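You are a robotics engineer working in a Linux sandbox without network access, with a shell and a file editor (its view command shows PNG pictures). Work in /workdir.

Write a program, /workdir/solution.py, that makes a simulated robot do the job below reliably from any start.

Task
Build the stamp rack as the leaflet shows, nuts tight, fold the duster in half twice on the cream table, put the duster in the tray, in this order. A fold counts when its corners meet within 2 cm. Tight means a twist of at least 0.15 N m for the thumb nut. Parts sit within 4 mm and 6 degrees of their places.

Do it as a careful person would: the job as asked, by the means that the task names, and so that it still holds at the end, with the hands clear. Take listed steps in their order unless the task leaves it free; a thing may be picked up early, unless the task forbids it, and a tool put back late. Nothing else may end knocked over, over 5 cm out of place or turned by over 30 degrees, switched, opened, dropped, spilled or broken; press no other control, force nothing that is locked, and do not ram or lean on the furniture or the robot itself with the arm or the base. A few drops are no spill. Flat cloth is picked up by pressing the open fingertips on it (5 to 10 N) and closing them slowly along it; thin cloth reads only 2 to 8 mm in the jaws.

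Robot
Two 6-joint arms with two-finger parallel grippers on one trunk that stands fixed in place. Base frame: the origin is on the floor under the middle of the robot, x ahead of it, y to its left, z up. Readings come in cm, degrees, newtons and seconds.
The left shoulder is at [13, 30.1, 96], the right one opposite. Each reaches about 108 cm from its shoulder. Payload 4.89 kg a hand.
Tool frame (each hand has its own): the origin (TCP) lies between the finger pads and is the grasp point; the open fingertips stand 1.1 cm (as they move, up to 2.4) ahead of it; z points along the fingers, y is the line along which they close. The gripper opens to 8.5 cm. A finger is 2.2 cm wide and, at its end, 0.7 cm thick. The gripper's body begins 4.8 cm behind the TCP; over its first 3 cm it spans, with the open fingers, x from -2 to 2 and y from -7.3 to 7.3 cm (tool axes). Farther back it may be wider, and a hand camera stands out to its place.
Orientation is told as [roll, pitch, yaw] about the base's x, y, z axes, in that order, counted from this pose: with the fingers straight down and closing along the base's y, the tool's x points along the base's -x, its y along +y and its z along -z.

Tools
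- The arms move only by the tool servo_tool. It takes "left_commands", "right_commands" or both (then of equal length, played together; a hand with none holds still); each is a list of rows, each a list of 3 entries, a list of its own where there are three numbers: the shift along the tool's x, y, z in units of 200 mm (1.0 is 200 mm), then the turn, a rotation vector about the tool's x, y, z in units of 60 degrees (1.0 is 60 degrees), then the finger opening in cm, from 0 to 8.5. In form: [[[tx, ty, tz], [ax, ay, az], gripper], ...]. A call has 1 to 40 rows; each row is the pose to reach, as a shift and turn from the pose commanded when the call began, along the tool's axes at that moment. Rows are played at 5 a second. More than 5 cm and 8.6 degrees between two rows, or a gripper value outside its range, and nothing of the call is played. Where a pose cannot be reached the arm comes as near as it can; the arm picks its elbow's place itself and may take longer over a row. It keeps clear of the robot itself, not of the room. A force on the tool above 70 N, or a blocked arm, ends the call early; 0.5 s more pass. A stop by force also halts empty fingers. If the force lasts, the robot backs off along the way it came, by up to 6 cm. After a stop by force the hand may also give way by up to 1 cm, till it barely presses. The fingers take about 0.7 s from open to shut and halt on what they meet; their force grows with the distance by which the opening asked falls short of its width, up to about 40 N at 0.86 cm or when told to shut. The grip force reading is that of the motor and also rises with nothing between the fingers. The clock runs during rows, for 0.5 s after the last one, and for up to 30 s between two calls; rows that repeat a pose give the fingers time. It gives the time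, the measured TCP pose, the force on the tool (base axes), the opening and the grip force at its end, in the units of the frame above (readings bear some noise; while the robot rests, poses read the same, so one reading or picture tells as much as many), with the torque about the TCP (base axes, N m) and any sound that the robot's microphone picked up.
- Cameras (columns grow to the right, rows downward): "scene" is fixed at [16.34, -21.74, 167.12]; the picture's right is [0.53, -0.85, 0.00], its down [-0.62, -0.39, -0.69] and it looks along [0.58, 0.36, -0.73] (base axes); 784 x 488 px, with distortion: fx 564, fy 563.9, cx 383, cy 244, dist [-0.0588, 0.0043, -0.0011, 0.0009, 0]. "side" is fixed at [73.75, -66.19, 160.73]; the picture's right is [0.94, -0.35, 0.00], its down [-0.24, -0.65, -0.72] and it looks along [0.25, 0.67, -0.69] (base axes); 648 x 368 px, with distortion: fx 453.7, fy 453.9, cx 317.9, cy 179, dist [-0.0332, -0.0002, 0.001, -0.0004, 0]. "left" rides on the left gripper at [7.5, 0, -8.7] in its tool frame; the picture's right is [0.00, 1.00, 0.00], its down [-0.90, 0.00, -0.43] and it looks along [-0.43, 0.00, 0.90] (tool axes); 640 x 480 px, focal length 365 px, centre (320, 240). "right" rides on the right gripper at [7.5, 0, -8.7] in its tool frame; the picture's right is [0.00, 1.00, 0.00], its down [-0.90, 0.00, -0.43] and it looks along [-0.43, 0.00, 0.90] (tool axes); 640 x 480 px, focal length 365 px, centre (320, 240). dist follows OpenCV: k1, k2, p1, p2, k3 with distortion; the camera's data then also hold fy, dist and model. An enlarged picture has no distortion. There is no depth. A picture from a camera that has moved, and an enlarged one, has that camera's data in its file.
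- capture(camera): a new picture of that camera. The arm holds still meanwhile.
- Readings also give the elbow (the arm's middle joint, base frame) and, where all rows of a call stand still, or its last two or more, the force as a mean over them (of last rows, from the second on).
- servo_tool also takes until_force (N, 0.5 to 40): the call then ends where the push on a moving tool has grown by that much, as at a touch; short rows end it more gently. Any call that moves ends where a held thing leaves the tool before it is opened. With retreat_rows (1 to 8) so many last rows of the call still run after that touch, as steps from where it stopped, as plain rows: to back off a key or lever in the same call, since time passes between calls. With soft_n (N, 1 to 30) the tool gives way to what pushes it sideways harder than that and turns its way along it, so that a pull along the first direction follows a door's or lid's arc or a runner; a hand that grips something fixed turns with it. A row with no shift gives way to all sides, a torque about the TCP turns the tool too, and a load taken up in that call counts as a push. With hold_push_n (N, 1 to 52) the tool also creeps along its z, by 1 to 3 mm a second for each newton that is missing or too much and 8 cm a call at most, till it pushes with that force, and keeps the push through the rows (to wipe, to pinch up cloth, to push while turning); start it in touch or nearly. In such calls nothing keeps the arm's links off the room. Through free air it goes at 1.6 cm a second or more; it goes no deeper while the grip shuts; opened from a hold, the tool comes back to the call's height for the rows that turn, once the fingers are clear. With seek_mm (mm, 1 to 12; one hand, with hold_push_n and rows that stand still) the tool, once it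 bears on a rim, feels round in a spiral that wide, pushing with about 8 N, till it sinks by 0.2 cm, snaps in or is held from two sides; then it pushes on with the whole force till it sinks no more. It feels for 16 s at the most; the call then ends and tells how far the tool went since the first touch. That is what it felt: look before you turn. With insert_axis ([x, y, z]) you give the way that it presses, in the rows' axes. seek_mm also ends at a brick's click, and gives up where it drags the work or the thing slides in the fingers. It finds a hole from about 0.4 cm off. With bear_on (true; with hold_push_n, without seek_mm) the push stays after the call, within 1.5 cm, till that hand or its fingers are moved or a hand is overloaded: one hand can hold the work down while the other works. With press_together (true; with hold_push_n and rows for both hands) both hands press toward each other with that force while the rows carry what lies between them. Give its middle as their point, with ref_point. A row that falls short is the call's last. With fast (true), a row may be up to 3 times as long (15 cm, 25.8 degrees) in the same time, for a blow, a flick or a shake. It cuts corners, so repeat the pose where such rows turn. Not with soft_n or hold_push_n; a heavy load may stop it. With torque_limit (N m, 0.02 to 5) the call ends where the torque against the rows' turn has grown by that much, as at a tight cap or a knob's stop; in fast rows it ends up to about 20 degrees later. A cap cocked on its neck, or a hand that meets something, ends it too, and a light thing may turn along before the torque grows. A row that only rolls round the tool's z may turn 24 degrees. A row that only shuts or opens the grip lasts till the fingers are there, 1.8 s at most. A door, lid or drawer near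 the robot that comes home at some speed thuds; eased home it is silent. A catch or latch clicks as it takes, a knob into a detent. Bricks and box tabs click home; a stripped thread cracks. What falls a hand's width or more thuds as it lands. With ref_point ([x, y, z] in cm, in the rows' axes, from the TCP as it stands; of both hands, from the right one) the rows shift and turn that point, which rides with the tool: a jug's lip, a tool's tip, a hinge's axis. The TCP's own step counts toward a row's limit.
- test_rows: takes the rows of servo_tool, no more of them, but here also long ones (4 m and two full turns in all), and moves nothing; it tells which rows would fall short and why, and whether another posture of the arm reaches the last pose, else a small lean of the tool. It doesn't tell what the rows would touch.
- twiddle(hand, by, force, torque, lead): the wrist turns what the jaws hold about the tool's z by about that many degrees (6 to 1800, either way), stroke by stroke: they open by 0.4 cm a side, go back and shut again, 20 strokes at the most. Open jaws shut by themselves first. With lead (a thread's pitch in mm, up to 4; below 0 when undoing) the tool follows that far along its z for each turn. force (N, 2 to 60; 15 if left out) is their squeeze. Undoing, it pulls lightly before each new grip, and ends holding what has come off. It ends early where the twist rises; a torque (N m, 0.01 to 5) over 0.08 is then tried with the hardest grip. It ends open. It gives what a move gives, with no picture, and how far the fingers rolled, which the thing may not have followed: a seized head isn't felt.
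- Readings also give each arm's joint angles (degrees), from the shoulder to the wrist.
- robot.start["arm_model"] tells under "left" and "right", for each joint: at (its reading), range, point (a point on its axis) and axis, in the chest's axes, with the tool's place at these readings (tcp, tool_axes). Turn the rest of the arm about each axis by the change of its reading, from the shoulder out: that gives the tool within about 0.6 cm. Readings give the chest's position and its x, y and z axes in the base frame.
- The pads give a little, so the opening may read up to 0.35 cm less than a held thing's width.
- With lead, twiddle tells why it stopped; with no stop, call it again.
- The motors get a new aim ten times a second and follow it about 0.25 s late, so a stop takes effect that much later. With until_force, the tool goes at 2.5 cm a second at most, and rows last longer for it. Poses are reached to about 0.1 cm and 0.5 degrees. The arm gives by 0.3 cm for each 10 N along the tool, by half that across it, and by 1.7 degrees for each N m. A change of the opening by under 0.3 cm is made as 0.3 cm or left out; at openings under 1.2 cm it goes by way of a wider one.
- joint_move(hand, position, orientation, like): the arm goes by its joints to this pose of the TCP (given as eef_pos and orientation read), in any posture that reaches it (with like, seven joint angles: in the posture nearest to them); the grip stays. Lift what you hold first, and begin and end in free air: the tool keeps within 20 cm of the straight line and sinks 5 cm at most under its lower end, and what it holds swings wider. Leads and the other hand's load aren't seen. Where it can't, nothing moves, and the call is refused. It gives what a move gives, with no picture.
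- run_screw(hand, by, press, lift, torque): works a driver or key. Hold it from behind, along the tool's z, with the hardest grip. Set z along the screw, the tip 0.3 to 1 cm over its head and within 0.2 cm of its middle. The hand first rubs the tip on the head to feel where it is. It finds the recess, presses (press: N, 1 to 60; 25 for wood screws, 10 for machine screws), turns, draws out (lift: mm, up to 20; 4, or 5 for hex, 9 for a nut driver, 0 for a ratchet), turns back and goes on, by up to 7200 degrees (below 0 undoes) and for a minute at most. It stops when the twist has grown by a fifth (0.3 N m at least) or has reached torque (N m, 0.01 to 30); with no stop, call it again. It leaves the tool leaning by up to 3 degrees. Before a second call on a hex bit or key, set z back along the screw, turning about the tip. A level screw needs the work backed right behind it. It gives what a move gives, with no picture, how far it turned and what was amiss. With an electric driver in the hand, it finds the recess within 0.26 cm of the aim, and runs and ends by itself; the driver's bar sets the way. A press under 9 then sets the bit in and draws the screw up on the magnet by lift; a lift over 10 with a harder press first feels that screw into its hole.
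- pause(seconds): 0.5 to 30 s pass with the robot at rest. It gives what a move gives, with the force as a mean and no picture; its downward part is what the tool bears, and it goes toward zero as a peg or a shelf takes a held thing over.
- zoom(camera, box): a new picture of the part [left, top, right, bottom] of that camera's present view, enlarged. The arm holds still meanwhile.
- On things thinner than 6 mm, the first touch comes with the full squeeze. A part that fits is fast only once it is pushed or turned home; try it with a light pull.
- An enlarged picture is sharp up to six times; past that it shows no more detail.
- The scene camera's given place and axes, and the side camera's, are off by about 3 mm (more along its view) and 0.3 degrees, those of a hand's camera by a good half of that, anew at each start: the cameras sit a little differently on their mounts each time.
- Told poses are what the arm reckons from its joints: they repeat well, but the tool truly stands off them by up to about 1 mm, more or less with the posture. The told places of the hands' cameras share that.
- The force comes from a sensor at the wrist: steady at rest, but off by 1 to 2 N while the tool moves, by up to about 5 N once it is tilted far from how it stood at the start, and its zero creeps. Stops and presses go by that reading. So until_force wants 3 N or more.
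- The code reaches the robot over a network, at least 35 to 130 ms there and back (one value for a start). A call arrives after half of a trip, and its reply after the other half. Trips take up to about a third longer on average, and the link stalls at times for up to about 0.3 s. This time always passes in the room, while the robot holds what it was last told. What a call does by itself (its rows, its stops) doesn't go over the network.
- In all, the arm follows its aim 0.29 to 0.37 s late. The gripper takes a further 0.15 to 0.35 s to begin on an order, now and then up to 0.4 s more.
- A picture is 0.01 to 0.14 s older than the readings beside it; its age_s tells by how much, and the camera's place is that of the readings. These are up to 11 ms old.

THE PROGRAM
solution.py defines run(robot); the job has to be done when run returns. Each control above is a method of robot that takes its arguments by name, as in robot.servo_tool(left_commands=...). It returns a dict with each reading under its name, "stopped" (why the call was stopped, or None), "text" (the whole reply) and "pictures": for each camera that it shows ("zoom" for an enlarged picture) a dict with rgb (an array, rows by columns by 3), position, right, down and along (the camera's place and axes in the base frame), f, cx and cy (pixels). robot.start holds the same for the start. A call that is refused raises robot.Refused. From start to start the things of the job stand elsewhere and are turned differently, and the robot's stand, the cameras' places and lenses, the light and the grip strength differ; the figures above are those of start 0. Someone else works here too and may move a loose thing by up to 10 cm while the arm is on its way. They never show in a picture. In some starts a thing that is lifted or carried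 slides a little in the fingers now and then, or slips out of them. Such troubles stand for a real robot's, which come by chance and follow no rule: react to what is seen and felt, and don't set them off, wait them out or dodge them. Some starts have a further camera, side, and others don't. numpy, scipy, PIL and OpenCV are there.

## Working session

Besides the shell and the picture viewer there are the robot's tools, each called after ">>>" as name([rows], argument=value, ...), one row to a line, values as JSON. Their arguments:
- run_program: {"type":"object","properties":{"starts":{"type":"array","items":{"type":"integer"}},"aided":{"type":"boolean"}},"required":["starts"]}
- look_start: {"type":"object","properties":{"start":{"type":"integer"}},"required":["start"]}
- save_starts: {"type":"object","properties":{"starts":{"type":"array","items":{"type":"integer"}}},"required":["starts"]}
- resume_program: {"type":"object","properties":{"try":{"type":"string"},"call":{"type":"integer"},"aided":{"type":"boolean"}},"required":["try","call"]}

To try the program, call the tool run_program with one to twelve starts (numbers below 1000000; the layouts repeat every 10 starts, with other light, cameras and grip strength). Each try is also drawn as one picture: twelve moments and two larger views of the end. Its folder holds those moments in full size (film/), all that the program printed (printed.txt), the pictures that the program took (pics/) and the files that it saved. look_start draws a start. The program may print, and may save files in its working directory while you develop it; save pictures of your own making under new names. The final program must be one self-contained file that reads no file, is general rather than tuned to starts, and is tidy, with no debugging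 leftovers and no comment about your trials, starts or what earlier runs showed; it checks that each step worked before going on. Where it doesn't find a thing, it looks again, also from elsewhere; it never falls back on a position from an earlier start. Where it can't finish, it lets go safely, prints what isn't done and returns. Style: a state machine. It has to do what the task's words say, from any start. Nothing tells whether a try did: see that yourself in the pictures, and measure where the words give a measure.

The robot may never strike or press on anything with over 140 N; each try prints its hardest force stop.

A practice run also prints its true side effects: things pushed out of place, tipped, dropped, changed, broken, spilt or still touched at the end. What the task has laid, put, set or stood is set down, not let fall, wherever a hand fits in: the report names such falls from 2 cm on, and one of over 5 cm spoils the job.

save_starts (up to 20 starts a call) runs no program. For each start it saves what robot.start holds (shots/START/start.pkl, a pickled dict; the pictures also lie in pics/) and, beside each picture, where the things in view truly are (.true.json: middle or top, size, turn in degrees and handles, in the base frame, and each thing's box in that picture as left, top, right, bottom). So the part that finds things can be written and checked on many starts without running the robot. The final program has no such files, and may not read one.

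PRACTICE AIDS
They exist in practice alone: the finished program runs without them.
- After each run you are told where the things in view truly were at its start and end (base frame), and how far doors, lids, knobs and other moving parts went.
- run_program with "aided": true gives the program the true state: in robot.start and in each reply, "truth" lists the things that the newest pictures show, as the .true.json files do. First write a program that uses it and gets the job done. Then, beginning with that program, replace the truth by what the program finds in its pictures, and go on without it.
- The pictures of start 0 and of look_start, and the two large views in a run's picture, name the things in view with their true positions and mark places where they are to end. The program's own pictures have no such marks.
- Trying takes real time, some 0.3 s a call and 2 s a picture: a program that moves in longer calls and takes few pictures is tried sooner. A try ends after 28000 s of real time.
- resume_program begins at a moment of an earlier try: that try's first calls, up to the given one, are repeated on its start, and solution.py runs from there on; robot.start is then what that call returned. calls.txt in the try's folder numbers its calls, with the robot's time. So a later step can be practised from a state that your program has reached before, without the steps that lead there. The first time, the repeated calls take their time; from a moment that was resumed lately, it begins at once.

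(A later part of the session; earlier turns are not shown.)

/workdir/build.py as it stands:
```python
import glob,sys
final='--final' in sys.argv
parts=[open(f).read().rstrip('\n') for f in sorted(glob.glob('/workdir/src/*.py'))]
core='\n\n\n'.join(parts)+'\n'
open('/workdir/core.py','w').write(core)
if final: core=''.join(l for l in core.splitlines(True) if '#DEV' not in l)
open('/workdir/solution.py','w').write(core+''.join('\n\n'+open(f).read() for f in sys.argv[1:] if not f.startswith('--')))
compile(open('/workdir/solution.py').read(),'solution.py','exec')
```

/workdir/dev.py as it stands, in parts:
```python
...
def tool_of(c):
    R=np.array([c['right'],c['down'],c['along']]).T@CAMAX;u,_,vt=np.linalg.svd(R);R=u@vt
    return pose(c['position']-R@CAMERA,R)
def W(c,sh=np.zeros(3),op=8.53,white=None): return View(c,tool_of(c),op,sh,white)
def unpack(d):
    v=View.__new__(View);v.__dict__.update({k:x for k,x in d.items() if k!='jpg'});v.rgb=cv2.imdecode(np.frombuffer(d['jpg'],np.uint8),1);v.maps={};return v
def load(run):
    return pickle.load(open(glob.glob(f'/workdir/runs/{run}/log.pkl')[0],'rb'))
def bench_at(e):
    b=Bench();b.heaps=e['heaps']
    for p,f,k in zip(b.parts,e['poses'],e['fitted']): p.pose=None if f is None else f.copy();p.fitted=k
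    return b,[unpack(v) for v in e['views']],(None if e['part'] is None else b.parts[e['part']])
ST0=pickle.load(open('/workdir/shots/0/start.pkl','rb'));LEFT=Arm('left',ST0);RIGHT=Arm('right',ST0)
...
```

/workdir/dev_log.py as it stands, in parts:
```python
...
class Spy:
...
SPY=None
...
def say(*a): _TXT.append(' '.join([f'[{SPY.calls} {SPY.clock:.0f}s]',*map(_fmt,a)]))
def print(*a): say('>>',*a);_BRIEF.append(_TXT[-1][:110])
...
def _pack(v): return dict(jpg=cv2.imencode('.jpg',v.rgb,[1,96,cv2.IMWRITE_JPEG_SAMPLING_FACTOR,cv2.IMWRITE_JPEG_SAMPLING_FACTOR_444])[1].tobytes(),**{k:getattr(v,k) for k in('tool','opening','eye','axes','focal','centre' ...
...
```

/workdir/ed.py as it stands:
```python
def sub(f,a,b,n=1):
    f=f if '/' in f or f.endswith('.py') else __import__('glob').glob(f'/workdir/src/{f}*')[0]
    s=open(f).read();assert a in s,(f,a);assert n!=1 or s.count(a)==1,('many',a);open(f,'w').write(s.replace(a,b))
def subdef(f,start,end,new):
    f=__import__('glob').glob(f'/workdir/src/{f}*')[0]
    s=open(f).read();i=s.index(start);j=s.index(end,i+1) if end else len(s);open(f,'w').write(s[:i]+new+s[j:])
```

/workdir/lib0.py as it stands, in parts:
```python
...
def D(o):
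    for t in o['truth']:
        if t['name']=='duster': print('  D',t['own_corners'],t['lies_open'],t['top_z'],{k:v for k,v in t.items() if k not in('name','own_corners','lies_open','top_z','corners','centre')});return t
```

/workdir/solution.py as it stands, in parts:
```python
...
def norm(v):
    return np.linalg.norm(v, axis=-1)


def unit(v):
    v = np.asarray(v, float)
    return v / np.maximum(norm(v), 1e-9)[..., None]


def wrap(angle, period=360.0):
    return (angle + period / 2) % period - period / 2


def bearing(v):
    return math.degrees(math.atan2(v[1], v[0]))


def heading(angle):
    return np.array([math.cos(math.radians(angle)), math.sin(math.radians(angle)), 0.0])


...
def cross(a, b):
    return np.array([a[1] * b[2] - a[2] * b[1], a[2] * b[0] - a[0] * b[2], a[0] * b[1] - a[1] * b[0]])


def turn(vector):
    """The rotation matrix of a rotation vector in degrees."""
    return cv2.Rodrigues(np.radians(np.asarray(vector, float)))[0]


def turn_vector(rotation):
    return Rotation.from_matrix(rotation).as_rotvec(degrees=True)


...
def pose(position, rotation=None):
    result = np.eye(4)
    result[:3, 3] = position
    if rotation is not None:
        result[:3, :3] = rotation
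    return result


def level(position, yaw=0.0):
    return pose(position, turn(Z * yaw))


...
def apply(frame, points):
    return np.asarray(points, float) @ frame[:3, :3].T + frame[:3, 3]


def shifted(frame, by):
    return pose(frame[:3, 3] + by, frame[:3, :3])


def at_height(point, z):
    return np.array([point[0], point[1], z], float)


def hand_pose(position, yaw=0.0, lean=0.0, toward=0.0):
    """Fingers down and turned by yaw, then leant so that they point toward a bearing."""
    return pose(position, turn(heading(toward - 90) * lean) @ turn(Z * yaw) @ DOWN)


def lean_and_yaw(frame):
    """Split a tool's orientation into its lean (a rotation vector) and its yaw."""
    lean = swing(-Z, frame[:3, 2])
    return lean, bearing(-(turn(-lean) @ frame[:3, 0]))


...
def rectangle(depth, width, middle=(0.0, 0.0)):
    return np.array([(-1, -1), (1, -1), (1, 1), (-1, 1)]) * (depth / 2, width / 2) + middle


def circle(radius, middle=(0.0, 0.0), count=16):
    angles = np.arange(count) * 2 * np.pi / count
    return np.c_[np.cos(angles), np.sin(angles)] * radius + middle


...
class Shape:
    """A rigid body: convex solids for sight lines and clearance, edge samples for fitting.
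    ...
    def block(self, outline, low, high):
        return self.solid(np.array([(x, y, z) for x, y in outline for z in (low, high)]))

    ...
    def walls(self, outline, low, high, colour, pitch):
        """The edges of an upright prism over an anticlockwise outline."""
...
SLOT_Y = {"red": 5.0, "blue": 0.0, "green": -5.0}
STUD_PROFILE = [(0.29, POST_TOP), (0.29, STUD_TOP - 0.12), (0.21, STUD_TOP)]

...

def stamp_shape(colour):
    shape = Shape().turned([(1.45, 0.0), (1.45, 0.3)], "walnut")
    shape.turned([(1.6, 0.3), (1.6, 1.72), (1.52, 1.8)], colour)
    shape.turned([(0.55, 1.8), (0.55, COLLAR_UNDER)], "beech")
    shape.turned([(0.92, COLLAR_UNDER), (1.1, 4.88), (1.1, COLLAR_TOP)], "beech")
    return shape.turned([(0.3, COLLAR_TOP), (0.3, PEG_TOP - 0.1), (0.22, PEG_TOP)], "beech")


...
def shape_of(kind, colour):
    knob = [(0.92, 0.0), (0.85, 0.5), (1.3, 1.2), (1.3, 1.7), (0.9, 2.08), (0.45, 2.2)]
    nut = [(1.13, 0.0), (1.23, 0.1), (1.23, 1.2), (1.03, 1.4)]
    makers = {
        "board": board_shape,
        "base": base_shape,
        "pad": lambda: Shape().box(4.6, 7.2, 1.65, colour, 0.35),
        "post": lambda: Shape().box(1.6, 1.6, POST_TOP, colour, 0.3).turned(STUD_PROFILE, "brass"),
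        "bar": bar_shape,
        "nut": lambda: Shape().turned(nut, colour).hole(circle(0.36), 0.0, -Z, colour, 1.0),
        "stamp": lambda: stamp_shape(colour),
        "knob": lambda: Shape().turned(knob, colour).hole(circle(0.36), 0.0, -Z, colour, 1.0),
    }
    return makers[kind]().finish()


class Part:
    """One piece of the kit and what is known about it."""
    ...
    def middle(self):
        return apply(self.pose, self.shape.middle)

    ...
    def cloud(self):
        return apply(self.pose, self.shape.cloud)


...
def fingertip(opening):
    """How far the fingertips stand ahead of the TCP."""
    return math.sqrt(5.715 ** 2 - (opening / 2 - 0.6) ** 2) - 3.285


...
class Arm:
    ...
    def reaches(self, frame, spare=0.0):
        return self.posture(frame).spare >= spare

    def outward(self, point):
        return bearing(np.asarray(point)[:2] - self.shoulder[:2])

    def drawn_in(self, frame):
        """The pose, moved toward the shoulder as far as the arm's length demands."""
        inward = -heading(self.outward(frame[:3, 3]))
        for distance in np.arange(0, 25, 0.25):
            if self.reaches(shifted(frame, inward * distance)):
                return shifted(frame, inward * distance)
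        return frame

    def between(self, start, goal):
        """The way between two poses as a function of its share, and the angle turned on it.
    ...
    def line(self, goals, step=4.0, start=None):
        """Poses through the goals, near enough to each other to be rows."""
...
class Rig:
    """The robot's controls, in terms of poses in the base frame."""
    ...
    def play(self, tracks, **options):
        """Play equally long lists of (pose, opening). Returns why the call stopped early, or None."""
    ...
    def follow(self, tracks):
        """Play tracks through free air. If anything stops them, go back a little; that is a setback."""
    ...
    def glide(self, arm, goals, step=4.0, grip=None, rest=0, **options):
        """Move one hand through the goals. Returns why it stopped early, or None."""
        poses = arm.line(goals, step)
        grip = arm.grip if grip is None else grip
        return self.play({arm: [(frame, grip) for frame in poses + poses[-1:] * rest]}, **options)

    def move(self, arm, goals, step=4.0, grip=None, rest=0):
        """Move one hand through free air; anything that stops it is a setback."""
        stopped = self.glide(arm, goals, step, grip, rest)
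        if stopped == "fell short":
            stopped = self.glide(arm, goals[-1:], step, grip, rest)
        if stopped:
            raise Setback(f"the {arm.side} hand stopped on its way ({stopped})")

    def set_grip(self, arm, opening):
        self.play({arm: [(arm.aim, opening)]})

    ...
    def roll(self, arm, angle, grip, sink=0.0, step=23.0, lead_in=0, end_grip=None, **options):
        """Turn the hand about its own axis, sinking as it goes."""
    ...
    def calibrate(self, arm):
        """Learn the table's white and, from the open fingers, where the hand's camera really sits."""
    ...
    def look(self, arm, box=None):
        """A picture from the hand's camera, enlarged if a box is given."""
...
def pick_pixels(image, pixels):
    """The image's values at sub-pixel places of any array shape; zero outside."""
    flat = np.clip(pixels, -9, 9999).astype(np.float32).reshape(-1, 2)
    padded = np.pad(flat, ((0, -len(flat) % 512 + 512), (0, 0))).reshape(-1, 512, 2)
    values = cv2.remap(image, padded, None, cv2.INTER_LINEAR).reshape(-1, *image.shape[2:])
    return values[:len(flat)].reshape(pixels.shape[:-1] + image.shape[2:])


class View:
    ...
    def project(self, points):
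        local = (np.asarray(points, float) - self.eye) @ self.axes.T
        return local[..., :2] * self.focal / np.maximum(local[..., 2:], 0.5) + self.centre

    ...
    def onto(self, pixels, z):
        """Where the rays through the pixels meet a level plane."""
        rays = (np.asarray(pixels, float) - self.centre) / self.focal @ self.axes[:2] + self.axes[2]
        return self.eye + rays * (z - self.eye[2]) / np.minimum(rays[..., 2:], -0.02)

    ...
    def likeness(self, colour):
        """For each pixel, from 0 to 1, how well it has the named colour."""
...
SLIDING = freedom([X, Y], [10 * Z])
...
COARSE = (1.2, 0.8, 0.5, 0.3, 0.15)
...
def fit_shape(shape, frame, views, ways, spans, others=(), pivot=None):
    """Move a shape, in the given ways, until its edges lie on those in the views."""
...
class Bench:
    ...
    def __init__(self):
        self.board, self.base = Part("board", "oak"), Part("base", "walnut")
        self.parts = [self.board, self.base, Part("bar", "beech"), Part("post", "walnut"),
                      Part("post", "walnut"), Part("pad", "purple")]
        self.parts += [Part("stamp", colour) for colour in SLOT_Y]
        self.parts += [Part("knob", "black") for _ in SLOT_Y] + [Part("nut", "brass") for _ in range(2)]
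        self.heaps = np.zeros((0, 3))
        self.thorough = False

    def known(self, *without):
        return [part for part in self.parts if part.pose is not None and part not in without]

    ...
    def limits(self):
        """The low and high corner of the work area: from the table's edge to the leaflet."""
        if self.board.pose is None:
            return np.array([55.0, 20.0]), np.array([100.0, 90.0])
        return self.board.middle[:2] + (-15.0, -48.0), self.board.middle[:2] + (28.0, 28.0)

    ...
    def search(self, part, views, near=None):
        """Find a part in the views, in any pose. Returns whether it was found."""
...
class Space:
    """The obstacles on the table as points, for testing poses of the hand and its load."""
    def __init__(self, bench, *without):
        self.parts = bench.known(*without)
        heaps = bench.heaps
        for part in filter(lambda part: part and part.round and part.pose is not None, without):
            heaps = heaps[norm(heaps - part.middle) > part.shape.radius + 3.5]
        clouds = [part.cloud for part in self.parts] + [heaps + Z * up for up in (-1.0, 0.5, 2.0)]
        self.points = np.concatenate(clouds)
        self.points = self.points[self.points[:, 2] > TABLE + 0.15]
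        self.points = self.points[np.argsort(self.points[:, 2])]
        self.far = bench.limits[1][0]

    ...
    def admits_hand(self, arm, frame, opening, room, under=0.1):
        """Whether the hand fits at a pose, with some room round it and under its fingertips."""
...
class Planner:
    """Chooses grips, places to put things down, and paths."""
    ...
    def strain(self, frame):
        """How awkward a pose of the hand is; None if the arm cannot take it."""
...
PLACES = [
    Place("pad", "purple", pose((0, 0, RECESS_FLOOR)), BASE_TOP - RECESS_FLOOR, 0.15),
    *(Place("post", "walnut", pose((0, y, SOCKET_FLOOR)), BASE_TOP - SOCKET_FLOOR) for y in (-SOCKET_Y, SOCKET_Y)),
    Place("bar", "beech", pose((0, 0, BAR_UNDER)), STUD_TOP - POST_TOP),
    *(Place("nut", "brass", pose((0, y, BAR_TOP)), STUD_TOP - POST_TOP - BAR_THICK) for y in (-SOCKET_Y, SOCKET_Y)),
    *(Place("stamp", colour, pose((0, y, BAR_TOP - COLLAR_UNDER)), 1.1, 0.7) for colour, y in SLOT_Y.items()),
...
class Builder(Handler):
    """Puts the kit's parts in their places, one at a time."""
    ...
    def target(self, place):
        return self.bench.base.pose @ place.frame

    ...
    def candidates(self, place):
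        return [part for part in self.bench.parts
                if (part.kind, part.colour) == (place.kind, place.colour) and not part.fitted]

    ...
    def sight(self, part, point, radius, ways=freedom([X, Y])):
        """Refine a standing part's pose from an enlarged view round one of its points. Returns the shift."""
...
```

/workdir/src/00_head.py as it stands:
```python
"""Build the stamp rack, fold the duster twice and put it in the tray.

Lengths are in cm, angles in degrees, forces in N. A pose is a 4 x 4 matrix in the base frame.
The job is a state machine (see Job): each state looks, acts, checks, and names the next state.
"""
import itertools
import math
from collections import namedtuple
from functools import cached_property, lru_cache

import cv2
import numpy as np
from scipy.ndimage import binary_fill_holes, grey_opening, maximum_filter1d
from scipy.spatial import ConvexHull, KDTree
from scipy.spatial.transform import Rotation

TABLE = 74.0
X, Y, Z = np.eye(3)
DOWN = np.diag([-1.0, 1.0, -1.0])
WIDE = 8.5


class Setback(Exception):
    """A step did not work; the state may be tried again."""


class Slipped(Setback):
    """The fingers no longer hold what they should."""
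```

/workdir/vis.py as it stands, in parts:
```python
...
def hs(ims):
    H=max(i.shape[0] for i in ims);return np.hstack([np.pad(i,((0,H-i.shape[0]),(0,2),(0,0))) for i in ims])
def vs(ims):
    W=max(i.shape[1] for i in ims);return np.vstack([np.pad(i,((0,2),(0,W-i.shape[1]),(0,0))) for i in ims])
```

View /workdir/tmp/a.png

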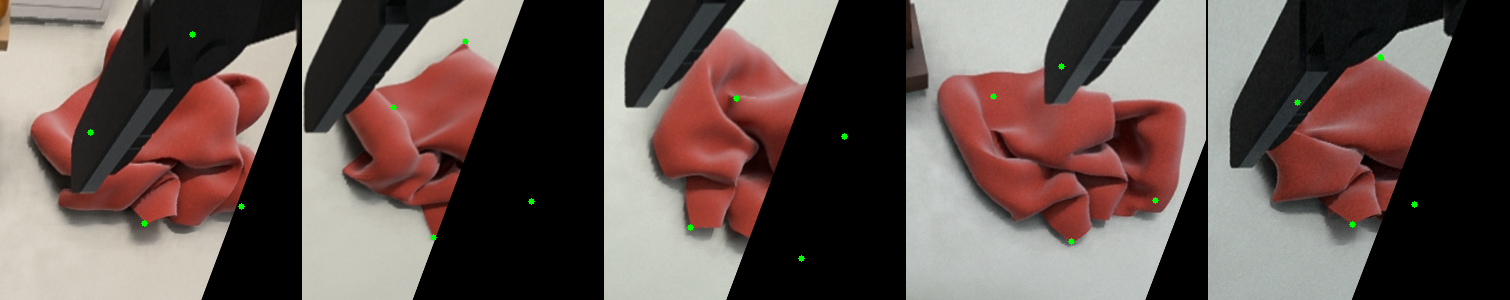

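View /workdir/runs/006_start2/film.png

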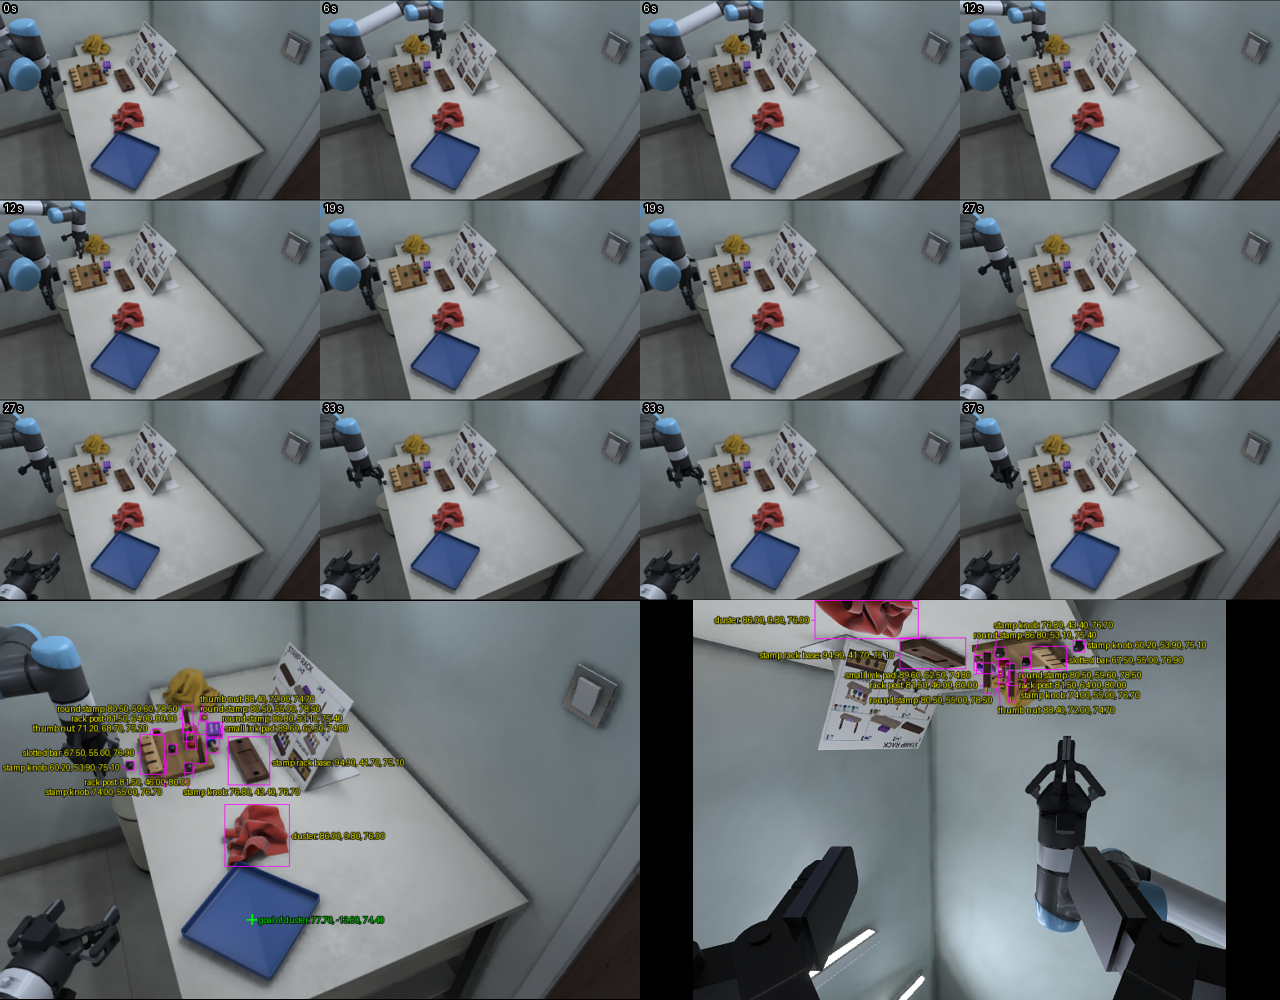

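View /workdir/runs/005_start0/film.png

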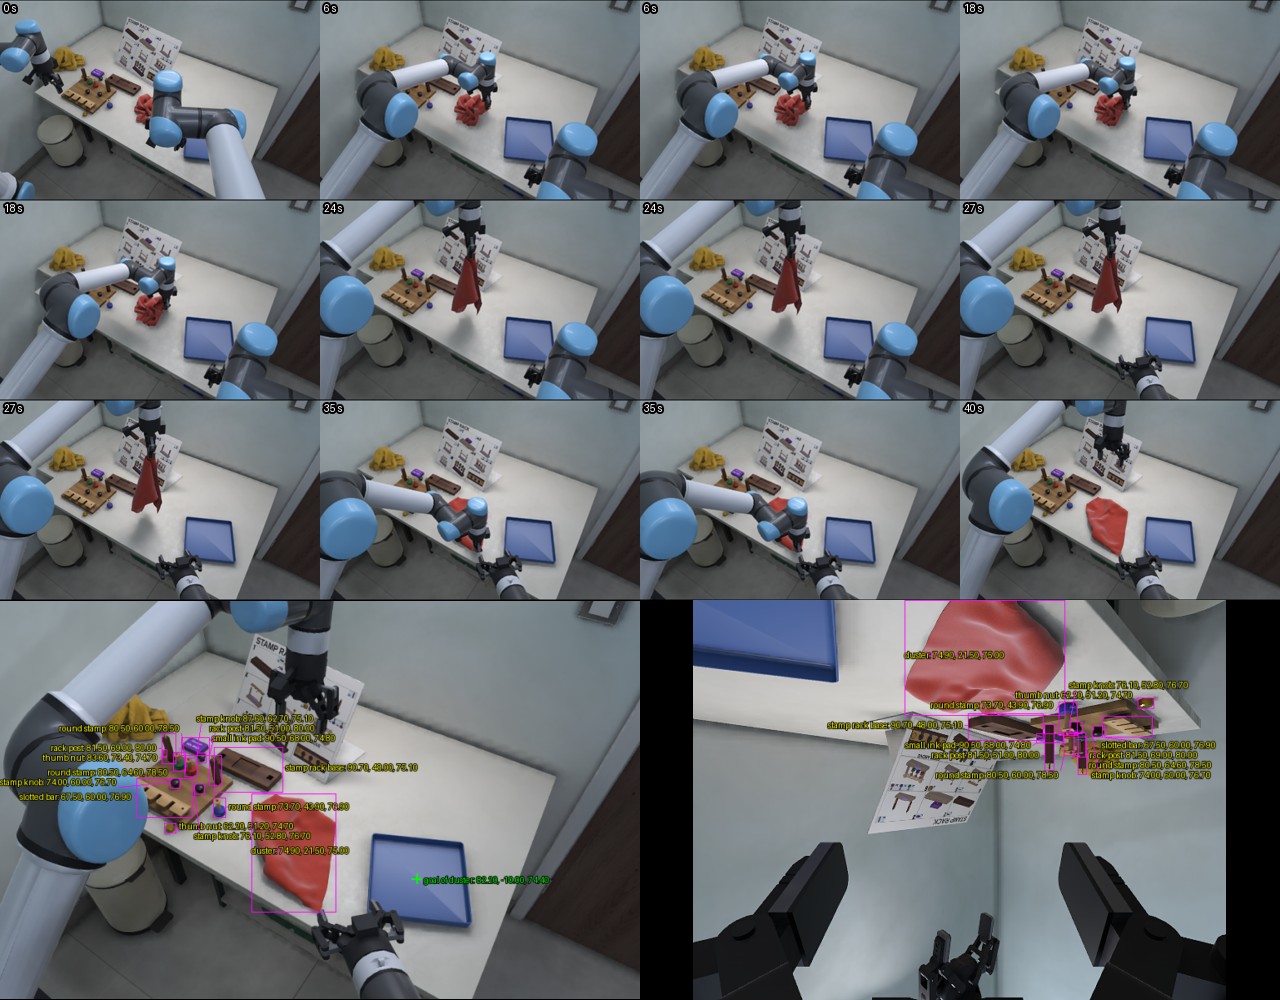

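```bash
cd /workdir && export PYTHONPATH=$PYTHONPATH:/workdir && cat > tmp/e6.py <<'EOF'
from ed import *
sub('20','''    def set_grip(self''','''    def together(self, goals, step=3.0, grip=None, rest=0):
        """Tracks that take the hands through equally many goals, arriving at each at the same time."""
        tracks = {arm: [] for arm in goals}
        for stage in zip(*goals.values()):
            starts = [track[-1][0] if track else arm.aim for arm, track in tracks.items()]
            count = max(len(arm.line([goal], step, start)) for arm, start, goal in zip(goals, starts, stage))
            for arm, start, goal in zip(goals, starts, stage):
                way = arm.between(start, goal)[0]
                tracks[arm] += [(way((k + 1) / count), arm.grip if grip is None else grip) for k in range(count)]
        return {arm: track + track[-1:] * rest for arm, track in tracks.items()}

    def set_grip(self''')
sub('15','''def stamp_shape(''','''def tray_shape():
    shape, wall = Shape(), rectangle(0.6, TRAY_SIDE, (TRAY_SIDE / 2 - 0.3, 0))
    for outline in (wall, -wall, wall[:, ::-1], -wall[:, ::-1]):
        shape.block(outline, 0, TRAY_RIM)
    return shape.walls(rectangle(TRAY_SIDE, TRAY_SIDE), 0, TRAY_RIM, "blue", 1.0)


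def stamp_shape(''')
sub('15','STUD_PROFILE =','TRAY_SIDE, TRAY_RIM, TRAY_FLOOR = 22.4, 2.0, 0.4\nSTUD_PROFILE =')
sub('15','''        "base": base_shape,
''','''        "tray": tray_shape,
        "base": base_shape,
''')
EOF
python3 tmp/e6.py; cat > src/75_outline.py <<'EOF'
# ---------------------------------------------------------------- silhouettes

# inward: the direction that halves the angle; sharpness: by how much the outline turns right at the point.
Tip = namedtuple("Tip", "point inward angle sharpness")


class Outline:
    """The silhouette of the largest thing of a colour in a view, laid onto a level plane."""

    PITCH = 0.1

    def __init__(self, view, colour, z, others=()):
        mask = (view.likeness(colour) > 0.5).astype(np.uint8) * view.clear
        for part in others:
            hull = view.project(apply(part.pose, part.shape.hull))
            cv2.fillConvexPoly(mask, cv2.convexHull(hull.round().astype(np.int32)), 0)
        mask = cv2.morphologyEx(mask, cv2.MORPH_CLOSE, np.ones((3, 3), np.uint8))
        contours = cv2.findContours(mask, cv2.RETR_EXTERNAL, cv2.CHAIN_APPROX_NONE)[0]
        contour = max(contours, key=cv2.contourArea, default=None)
        if contour is None or cv2.contourArea(contour) < 1500:
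            raise Setback(f"nothing large and {colour} is in sight")
        ring = view.onto(np.r_[contour[:, 0], contour[:1, 0]], z)
        run = np.r_[0, np.cumsum(norm(np.diff(ring, axis=0)))]
        ring = np.column_stack([np.interp(np.arange(0, run[-1], self.PITCH), run, column) for column in ring.T])
        self.points = gaussian_filter1d(ring, 1.0, axis=0, mode="wrap")
        self.free = pick_pixels(cv2.erode(view.clear, np.ones((7, 7), np.uint8)), view.project(self.points)) > 0
        self.polygon = self.points[:, :2].astype(np.float32)
        self.area = cv2.contourArea(self.polygon)
        (x, y), sides, angle = cv2.minAreaRect(self.polygon)
        self.length, self.width = max(sides), min(sides)
        self.frame = level((x, y, z), wrap(angle + 90 * (sides[0] > sides[1]), 180))

    def depth(self, point):
        """How far inside the silhouette a point is (below zero: outside)."""
        return cv2.pointPolygonTest(self.polygon, (float(point[0]), float(point[1])), True)

    def legs(self, length):
        return [unit(np.roll(self.points, side * round(length / self.PITCH), 0) - self.points) for side in (1, -1)]

    @cached_property
    def tips(self):
        """The places where the outline comes to a point."""
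        wide, close = (np.degrees(np.arccos(np.clip((a * b).sum(1), -1, 1))) for a, b in map(self.legs, (2.5, 0.7)))
        inward, blunt = unit(sum(self.legs(4.0))), wide + 0.5 * close
        peaks = np.flatnonzero((blunt == -maximum_filter1d(-blunt, 41, mode="wrap")) & (wide < 150) & self.free)
        return [Tip(self.points[k], inward[k], wide[k], 180 - close[k])
                for k in peaks if self.depth(self.points[k] + inward[k]) > 0]

    def tip_toward(self, direction):
        """The tip that lies farthest in a direction."""
        if not self.tips:
            raise Setback("the duster shows no corner")
        return max(self.tips, key=lambda tip: tip.point @ unit(direction) - tip.angle / 40)

    def tip_near(self, point, within):
        tips = [tip for tip in self.tips if norm((tip.point - point)[:2]) < within]
        if not tips:
            raise Setback("the duster's corner is no longer where it was")
        return min(tips, key=lambda tip: norm((tip.point - point)[:2]) + tip.angle / 40)
EOF
sed -i 's/import binary_fill_holes, grey_opening/import binary_fill_holes, gaussian_filter1d, grey_opening/' src/00_head.py
cat > src/80_cloth.py <<'EOF'
# ---------------------------------------------------------------- the duster

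LONG, SHORT = 34.0, 22.0
# point: the middle between the open fingertips; along: the line on which they close;
# drift: how far the hand moves along that line meanwhile.
Pinch = namedtuple("Pinch", "point along opening drift")


class Folder:
    """Spreads, folds and carries the duster with both hands."""

    def __init__(self, rig, bench):
        self.rig, self.bench = rig, bench
        self.left, self.right = self.arms = rig.left, rig.right
        self.tray = Part("tray", "blue")
        self.holding = set()

    @property
    def front(self):
        return self.bench.limits[0][0]

    @property
    def lane(self):
        """The right and left end of the free stretch of table between the tray and the board."""
        left = self.bench.board.cloud[:, 1].min()
        return max(left - 46, -999 if self.tray.pose is None else self.tray.cloud[:, 1].max()), left

    def space(self):
        return Space(self.bench)

    def travel(self, goals, opening=None):
        """Take empty hands to their poses, over the rack's height."""
        ways = {}
        for arm, goal in goals.items():
            height = max(min(arm.aim[2, 3], goal[2, 3]), TABLE + 18)
            ends = [shifted(end, Z * max(height - end[2, 3], 0)) for end in (arm.aim, goal)]
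            far = norm((goal[:3, 3] - arm.aim[:3, 3])[:2]) > 6
            ways[arm] = [arm.drawn_in(frame) for frame in (ends if far else [arm.aim, goal]) + [goal]]
        self.rig.follow(self.rig.together(ways, 4.5, opening, rest=1))

    def carry(self, ways, step=3.0, rest=1):
        """Take the hands through their poses and check that they still hold the duster."""
        try:
            self.rig.follow(self.rig.together(ways, step, rest=rest))
        finally:
            self.note("carry", *[f"{arm.side} {arm.opening} {arm.force}" for arm in self.holding], "")  #DEV
            if any(arm.opening < 0.05 for arm in self.holding):
                raise Slipped("the duster slipped out of the fingers")

    def aside(self, arm):
        """A pose in which the hand is out of the way and out of sight."""
        y = self.lane[1] + 8 if arm is self.left else self.lane[0] - 14
        return hand_pose((self.front - 2, y, TABLE + 24))

    def outline(self, view, z=TABLE + 0.2):
        rack = [part for part in self.bench.known() if part.colour in ("walnut", "red")]
        try:  #DEV
            outline = None; outline = Outline(view, "red", z, rack)  #DEV
        finally:  #DEV
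            self.draw(view, outline)  #DEV
        return Outline(view, "red", z, rack)

    def overview(self, arm=None, beyond=0.0):
        """The duster's outline as seen from high above the lane."""
        arm = arm or self.left
        y = np.mean(self.lane) - (14 if arm is self.right else 0)
        goals = {other: self.aside(other) for other in self.arms if other not in self.holding}
        self.travel({**goals, arm: hand_pose((self.front + 13 + beyond, y, TABLE + 46))}, WIDE)
        return self.outline(self.rig.look(arm))

    def find_tray(self, attempt=0):
        y = self.bench.board.middle[1] - 70 + (0, -15, 15)[attempt % 3]
        self.travel({self.right: hand_pose((self.front + 15, y, TABLE + 44))}, WIDE)
        view = self.rig.look(self.right)
        frame = shifted(Outline(view, "blue", TABLE + TRAY_RIM).frame, -Z * TRAY_RIM)
        fit = fit_shape(self.tray.shape, frame, [view], SLIDING, COARSE)
        self.note("tray", fit.pose[:3, 3], bearing(fit.pose[:3, 0]), fit.score); self.draw(view, None)  #DEV
        if fit.score < 0.3:
            raise Setback("the tray is not in sight")
        self.tray.pose = fit.pose
        self.bench.fixtures = [self.tray]

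    def pinch_pose(self, arm, pinch):
        """The cost and the pose of the hand that makes a pinch most easily, or None."""
        planner, space, options = Planner(self.bench, arm), self.space(), []
        for side, slant in itertools.product((90, -90), (0, 12, -12, 24, -24, 34, -34)):
            frame = hand_pose(pinch.point, bearing(pinch.along) + side) @ pose((0, 0, 0), turn(Y * slant))
            frame = frame @ pose((0.75 * np.sign(slant), 0, -fingertip(pinch.opening)))
            way = [shifted(frame, by) for by in (0.6 * Z, 0.6 * Z + pinch.drift * pinch.along, 7 * Z)]
            strains = [planner.strain(at) for at in way]
            if None not in strains and all(space.admits_hand(arm, at, pinch.opening, 0.5) for at in way):
                options.append((max(strains) + abs(slant) / 2, frame))
        return min(options, key=lambda option: option[0], default=None)

    def pinch_poses(self, pinches):
        options = {arm: self.pinch_pose(arm, pinch) for arm, pinch in pinches.items()}
        if None in options.values():
            raise Setback("the hand cannot get at the duster there")
        return {arm: frame for arm, (_, frame) in options.items()}

    def pinch(self, pinches, force=8):
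        """Press the open fingertips on the cloth and close them slowly along it."""
        frames = self.pinch_poses(pinches)
        self.carry({arm: [shifted(frame, 2.0 * Z)] for arm, frame in frames.items()}, 1.5)
        self.rig.play(self.rig.together({arm: [shifted(frame, 0.1 * Z)] for arm, frame in frames.items()}, 0.4),
                      until_force=6)
        tracks = {}
        for arm, pinch in pinches.items():
            shares = [0.0] * 7 + list(np.linspace(0, 1, 14)) + [1.0] * 3
            openings = [pinch.opening * (1 - share) for share in shares]
            tracks[arm] = [(shifted(arm.aim, share * pinch.drift * pinch.along)
                            @ pose(Z * (fingertip(pinch.opening) - fingertip(pinch.opening * (1 - share)))), opening)
                           for share, opening in zip(shares, openings[1:] + [0.0])]
        self.rig.play(tracks, hold_push_n=force)
        self.note("pinched", *[f"{arm.side} {arm.opening} {arm.force} {arm.position}" for arm in pinches])  #DEV
        self.holding |= set(pinches)
        self.carry({arm: [shifted(arm.aim, 2.0 * Z)] for arm in pinches}, 1.0)

    def take_tips(self, tips, make):
        """Look at the tips again from close by and pinch them; make gives a hand's pinch for a tip."""
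        pinches = {arm: make(arm, tip) for arm, tip in tips.items()}
        frames = self.pinch_poses(pinches)
        self.travel({arm: shifted(frame, 7 * Z) for arm, frame in frames.items()}, next(iter(pinches.values())).opening)
        tips = {arm: self.outline(self.rig.look(arm)).tip_near(tip.point, 3.0) for arm, tip in tips.items()}
        self.pinch({arm: make(arm, tip) for arm, tip in tips.items()})
        return tips

    def let_go(self, *arms, opening=5.5):
        self.holding -= set(arms)
        self.rig.play({arm: [(arm.aim, share * opening) for share in (0.2, 0.4, 0.6, 0.8, 1, 1, 1)] for arm in arms})
        self.carry({arm: [shifted(arm.aim, 6 * Z)] for arm in arms}, 1.5)

    def reaching(self, arm, point, yaw=0.0):
        """The pose with the shut fingertips at a point, leant outward no more than the arm's length demands."""
        for lean in range(0, 50, 5):
            frame = hand_pose(point, yaw, lean, arm.outward(point)) @ pose(-Z * fingertip(0))
            if arm.reaches(frame, 1.0):
                break
        return frame

    def trail(self):
        """Let the duster hang from the left hand, then lay it out to the right. Returns the tip that hung lowest."""
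        arm, x, left = self.left, self.front + 12, self.lane[1]
        start = arm.aim[:3, 3]
        points = [at_height(start, TABLE + 20) - 3 * heading(arm.outward(start)),
                  (min(start[0], x + 12), min(start[1], left - 24), TABLE + 42), (x, left - 44, TABLE + 42)]
        self.carry({arm: [self.reaching(arm, point) for point in points]}, rest=5)
        points = [(x, left - 44, TABLE + 38), (x, left - 9, TABLE + 4), (x, left - 2, TABLE + 1.2)]
        self.carry({arm: [self.reaching(arm, point) for point in points]}, 2.5)
        return self.overview(self.right).tip_toward(-Y)

    def note(self, *a): pass  #DEV
    def draw(self, *a): pass  #DEV
EOF
python3 - <<'EOF'
from ed import *
sub('40','''        self.thorough = False
''','''        self.fixtures = []
        self.thorough = False
''')
sub('50','[part.cloud for part in self.parts] +','[part.cloud for part in self.parts + bench.fixtures] +')
EOF
cat > dev_c.py <<'EOF'
def TD():
    return next((t for t in SPY.truth or [] if t['name']=='duster'),None)
def _draw(self,view,o):
    t=TD();SPY.log.append(dict(label='cloth',call=SPY.calls,views=[_pack(view)],outline=None if o is None else o.points[::2],tips=[] if o is None else [tuple(x) for x in o.tips],truth=t))
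    say(f'#{len(SPY.log)-1}','-' if o is None else f'area {o.area:.0f} {o.length:.1f}x{o.width:.1f}',t and (t['own_corners'],t['lies_open']))
Folder.draw=_draw;Folder.note=lambda self,*a: say(*a)
def setup(robot):
    rig=Rig(robot);b=Builder(rig,rig.left)
    for arm in (rig.left,rig.right): rig.calibrate(arm)
    rig.move(rig.right,[hand_pose((52,-25,TABLE+28))])
    b.travel(hand_pose((68,56,TABLE+30)),WIDE);v=rig.look(rig.left);b.bench.search(b.bench.board,[v]);m=b.bench.board.middle
    b.travel(hand_pose(at_height(m,TABLE+30)+(4,-13,0)),WIDE);v=rig.look(rig.left);b.bench.search(b.bench.base,[v])
    for t in list(SPY.truth):
        if t['name'] in('round stamp','thumb nut','stamp knob') and t['centre'][1]<m[1]-12.5:
            c=np.array(t['centre']);z=max(t['foot_top_z'][1]-1.3,74.3)+2.3;up=hand_pose(at_height(c,95),90 if c[1]>m[1]-16 else 0);dn=shifted(up,Z*(z-95));far=hand_pose((m[0]+2,m[1]+24,95))
            rig.glide(rig.left,[up,dn],grip=5.,rest=2);rig.set_grip(rig.left,0);rig.glide(rig.left,[up,far]);rig.set_grip(rig.left,5.)
    for i in (1,2,3,4,5,9,10,11):
        p=b.candidates(PLACES[i])[0];p.pose=b.target(PLACES[i]);p.fitted=True
    F=Folder(rig,b.bench);F.find_tray();say('STATE',b.bench.board.pose[:3,3].tolist(),b.bench.base.pose[:3,3].tolist(),b.bench.base.yaw)
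    return F
def scene(F):
    p=F.rig.robot.capture(camera='scene')['pictures']['scene'];t=TD()
    SPY.log.append(dict(label='scene',jpg=cv2.imencode('.jpg',p['rgb'][...,::-1])[1].tobytes(),cam={k:v for k,v in p.items() if k!='rgb'},truth=t));say(f'#{len(SPY.log)-1} scene',t and t['own_corners'])
EOF
cat > dev_e1.py <<'EOF'
def main(robot):
    SPY.limit=420;SPY.wall=1100
    F=setup(robot);L,R=F.arms
    across=lambda arm,tip: Pinch(tip.point+3.2*tip.inward,cross(Z,tip.inward),5.0,0.0)
    diag=lambda arm,tip: Pinch(tip.point+3.0*tip.inward,tip.inward,5.0,2.5)
    def pair(x,z,span,yaws,y=None):
        y=np.mean(F.lane) if y is None else y
        return [F.reaching(a,(x,y+s*span/2,TABLE+z),w) for a,s,w in zip(F.arms,(1,-1),yaws)]
    def go(stages,**k): F.carry({a:[s[i] for s in stages] for i,a in enumerate(F.arms)},**k)
    for attempt in range(3):
      try:
        o=F.overview(beyond=6)
        opts=[(c[0]+t.angle/3-t.sharpness/3,t) for t in o.tips for c in [F.pinch_pose(L,across(L,t))] if c]
        tip=min(opts,key=lambda e:e[0])[1]
        for k in range(3):
            F.take_tips({L:tip},across);tip=F.trail();length=norm((tip.point-L.position)[:2]);print('trail',round(length,1),round(tip.angle))
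            if length>33.5: break
            F.let_go(L);F.travel({R:F.aside(R)})
        F.take_tips({R:tip},across)
        span=norm(L.position-R.position);f=F.front;yw=(-60,60)
        go([pair(f+12,24,span-2,yw),pair(f+25,24,span-.5,yw)],rest=4);scene(F)
        go([pair(f+25,20,span-.5,yw),pair(f+9,4,span-.5,yw),pair(f+4,.8,span-.5,yw)],step=2)
        F.let_go(L,R)
        o=F.overview();a=o.tip_toward(Y-.3*X)
        d=min((t for t in o.tips),key=lambda t:abs(norm(t.point-a.point)-LONG)+abs(t.angle-90)/10)
        print('diag',round(span,1),round(o.area),'edge',round(norm(d.point-a.point),1),round(d.angle))
        F.take_tips({L:a,R:d},across)
        span=norm(L.position-R.position);yw=(-45,45)
        go([pair(f+12,14,span-2,yw),pair(f+14,30,span-1,yw),pair(f+25,26,span,yw)],rest=4);scene(F)
        go([pair(f+25,21,span,yw),pair(f+8,4,span,yw),pair(f+4,.8,span,yw)],step=2)
        F.let_go(L,R)
        o=F.overview();print('laid',round(span,1),round(o.area),round(o.length,1),round(o.width,1),TD()['lies_open'])
        F.take_tips({L:o.tip_toward(Y-X),R:o.tip_toward(-Y-X)},diag)
        span=norm(L.position-R.position);yw=[lean_and_yaw(a.aim)[1] for a in F.arms]
        go([pair(f+14,26,span,yw),pair(f+25,26,span,yw)],rest=4);scene(F)
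        go([pair(f+25,20,span,yw),pair(f+9,4,span,yw),pair(f+5,.8,span,yw)],step=2)
        F.let_go(L,R)
        o=F.overview();print('laid2',round(span,1),round(o.area),round(o.length,1),round(o.width,1),TD()['lies_open'])
        return
      except Setback as e:
        print(e);scene(F)
        if F.holding: F.let_go(*F.holding)
EOF
cat > cs.py <<'EOF'
# python3 cs.py [-cols] 013_50:1,2 013_51:all  -> top-down sheet of logged cloth entries
import sys;sys.path.insert(0,'/workdir')
from dev import *
a=sys.argv[1:];cols=6
if a[0].startswith('-'): cols=int(a[0][1:]);a=a[1:]
S=min(1560//cols,520);ims=[]
def tile(e,name,raw=False):
    t=e['truth']
    if e['label']=='scene':
        im=cv2.imdecode(np.frombuffer(e['jpg'],np.uint8),1);c=e['cam']
        P=np.array([c['right'],c['down'],c['along']])@((np.array(t['centre']) if t else np.array([75,20,80]))-c['position']);u=P[:2]/P[2]*c['f']+(c['cx'],c['cy']);k=S/(52*c['f']/P[2])
        im=cv2.warpAffine(im,np.array([[k,0,S/2-k*u[0]],[0,k,S/2-k*u[1]]]),(S,S),flags=cv2.INTER_CUBIC)
    else:
        v=unpack(e['views'][0]);o=e['outline']
        if o is None or raw or v.eye[2]<100:
            k=S/640;im=cv2.copyMakeBorder(cv2.resize(v.rgb[::-1,::-1,::-1],None,fx=k,fy=k,interpolation=cv2.INTER_AREA),0,S,0,0,0)[:S,:S].copy();px=lambda q:tuple((((639,479)-v.project(q))*k).astype(int).tolist())
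        else:
            c=(o.min(0)+o.max(0))/2;w=max(np.ptp(o,axis=0).max()+5,24);k=S/w
            g=np.stack(np.meshgrid(*[w/2-np.arange(S)/k]*2,indexing='ij'),-1);P=np.concatenate([g+c[:2],np.full((S,S,1),c[2])],-1)
            im=np.ascontiguousarray(pick_pixels(v.rgb,v.project(P))[...,::-1])
            def px(q): q=v.onto(v.project(q),c[2]);return int((w/2-q[1]+c[1])*k),int((w/2-q[0]+c[0])*k)
        for p,i,an,sh in e['tips']:
            if an<125: cv2.line(im,px(p),px(p-1.5*i),(255,0,0),1)
        if o is not None:
            for q in o[::4]: cv2.circle(im,px(q),0,(255,255,0),-1)
        for j,q in enumerate(t['own_corners'] if t else []): cv2.circle(im,px(q),2,[(0,255,0),(0,255,255),(255,255,255),(0,0,0)][j],-1)
    cv2.putText(im,name,(2,11),0,.4,(0,0,255));return im
for x in a:
    r,ns=x.split(':');L=load(r.replace('_','_start'))
    if ns=='all': ns=[i for i,e in enumerate(L) if e['label']=='scene' or e['label']=='cloth' and e['outline'] is not None and e['views'][0]['eye'][2]>100]
    elif ns=='top': ns=[i for i,e in enumerate(L) if e['label']=='cloth' and e['outline'] is not None and e['views'][0]['eye'][2]>100]
    else: ns=list(map(int,ns.split(',')))
    ims+=[tile(L[n],f"{r.split('_')[1]}#{n}") for n in ns]
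cv2.imwrite('/workdir/tmp/a.png',vs([hs(ims[i:i+cols]) for i in range(0,len(ims),cols)]))
EOF
python3 build.py dev_log.py dev_c.py dev_e1.py && cat > tmp/fake.py <<'EOF'
# kinematic fake robot: checks rows and flow with canned pictures
import sys;sys.path.insert(0,'/workdir')
import solution as S, numpy as np, pickle
from dev import *
b,views,_=bench_at(load('011_start36')[-1]);b.heaps=b.heaps[:0]
class Rb:
    class Refused(Exception): pass
    start=ST0
    def __init__(s): s.p={'left':LEFT.pose,'right':RIGHT.pose};s.g={'left':8.5,'right':8.5}
    def servo_tool(s,**k):
        r=dict(ST0,stopped=None,text='')
        for side in s.p:
            p0=last=s.p[side]
            for t,a,g in k.get(side+'_commands',[]):
                p=p0@pose(np.array(t)*20,turn(np.array(a)*60));assert norm(p[:3,3]-last[:3,3])<=5 and norm(turn_vector(last[:3,:3].T@p[:3,:3]))<8.6 and 0<=g<=8.5
                if not (LEFT if side=='left' else RIGHT).reaches(p,-.3): print('unreach',side,p[:3,3])
                last=p;s.g[side]=g
            s.p[side]=last;r[side+'_eef_pos']=last[:3,3];r[side+'_orientation']=Rotation.from_matrix(last[:3,:3]@DOWN).as_euler('xyz',degrees=True);r[side+'_opening']=max(s.g[side],.3)
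        return r
rig=S.Rig(Rb());F=S.Folder(rig,b);S.SPY=S.Spy(rig.robot)
v=views[1];v.__class__=S.View;rig.look=lambda *a:v;S.setup=lambda r:F;S.scene=lambda F:0;S.TD=lambda:dict(lies_open=0,own_corners=[[0,0,0]]*4)
S.Outline.tip_near=lambda s,p,w:min(s.tips,key=lambda t:norm(t.point-p))
S.main(None);print('\n'.join(S._BRIEF))
EOF
python3 tmp/fake.py
```

```text
[0 0s] >> trail 41.10 113
[0 0s] >> the hand cannot get at the duster there
[0 0s] >> trail 41.10 113
[0 0s] >> the hand cannot get at the duster there
[0 0s] >> trail 41.10 113
[0 0s] >> the hand cannot get at the duster there
```

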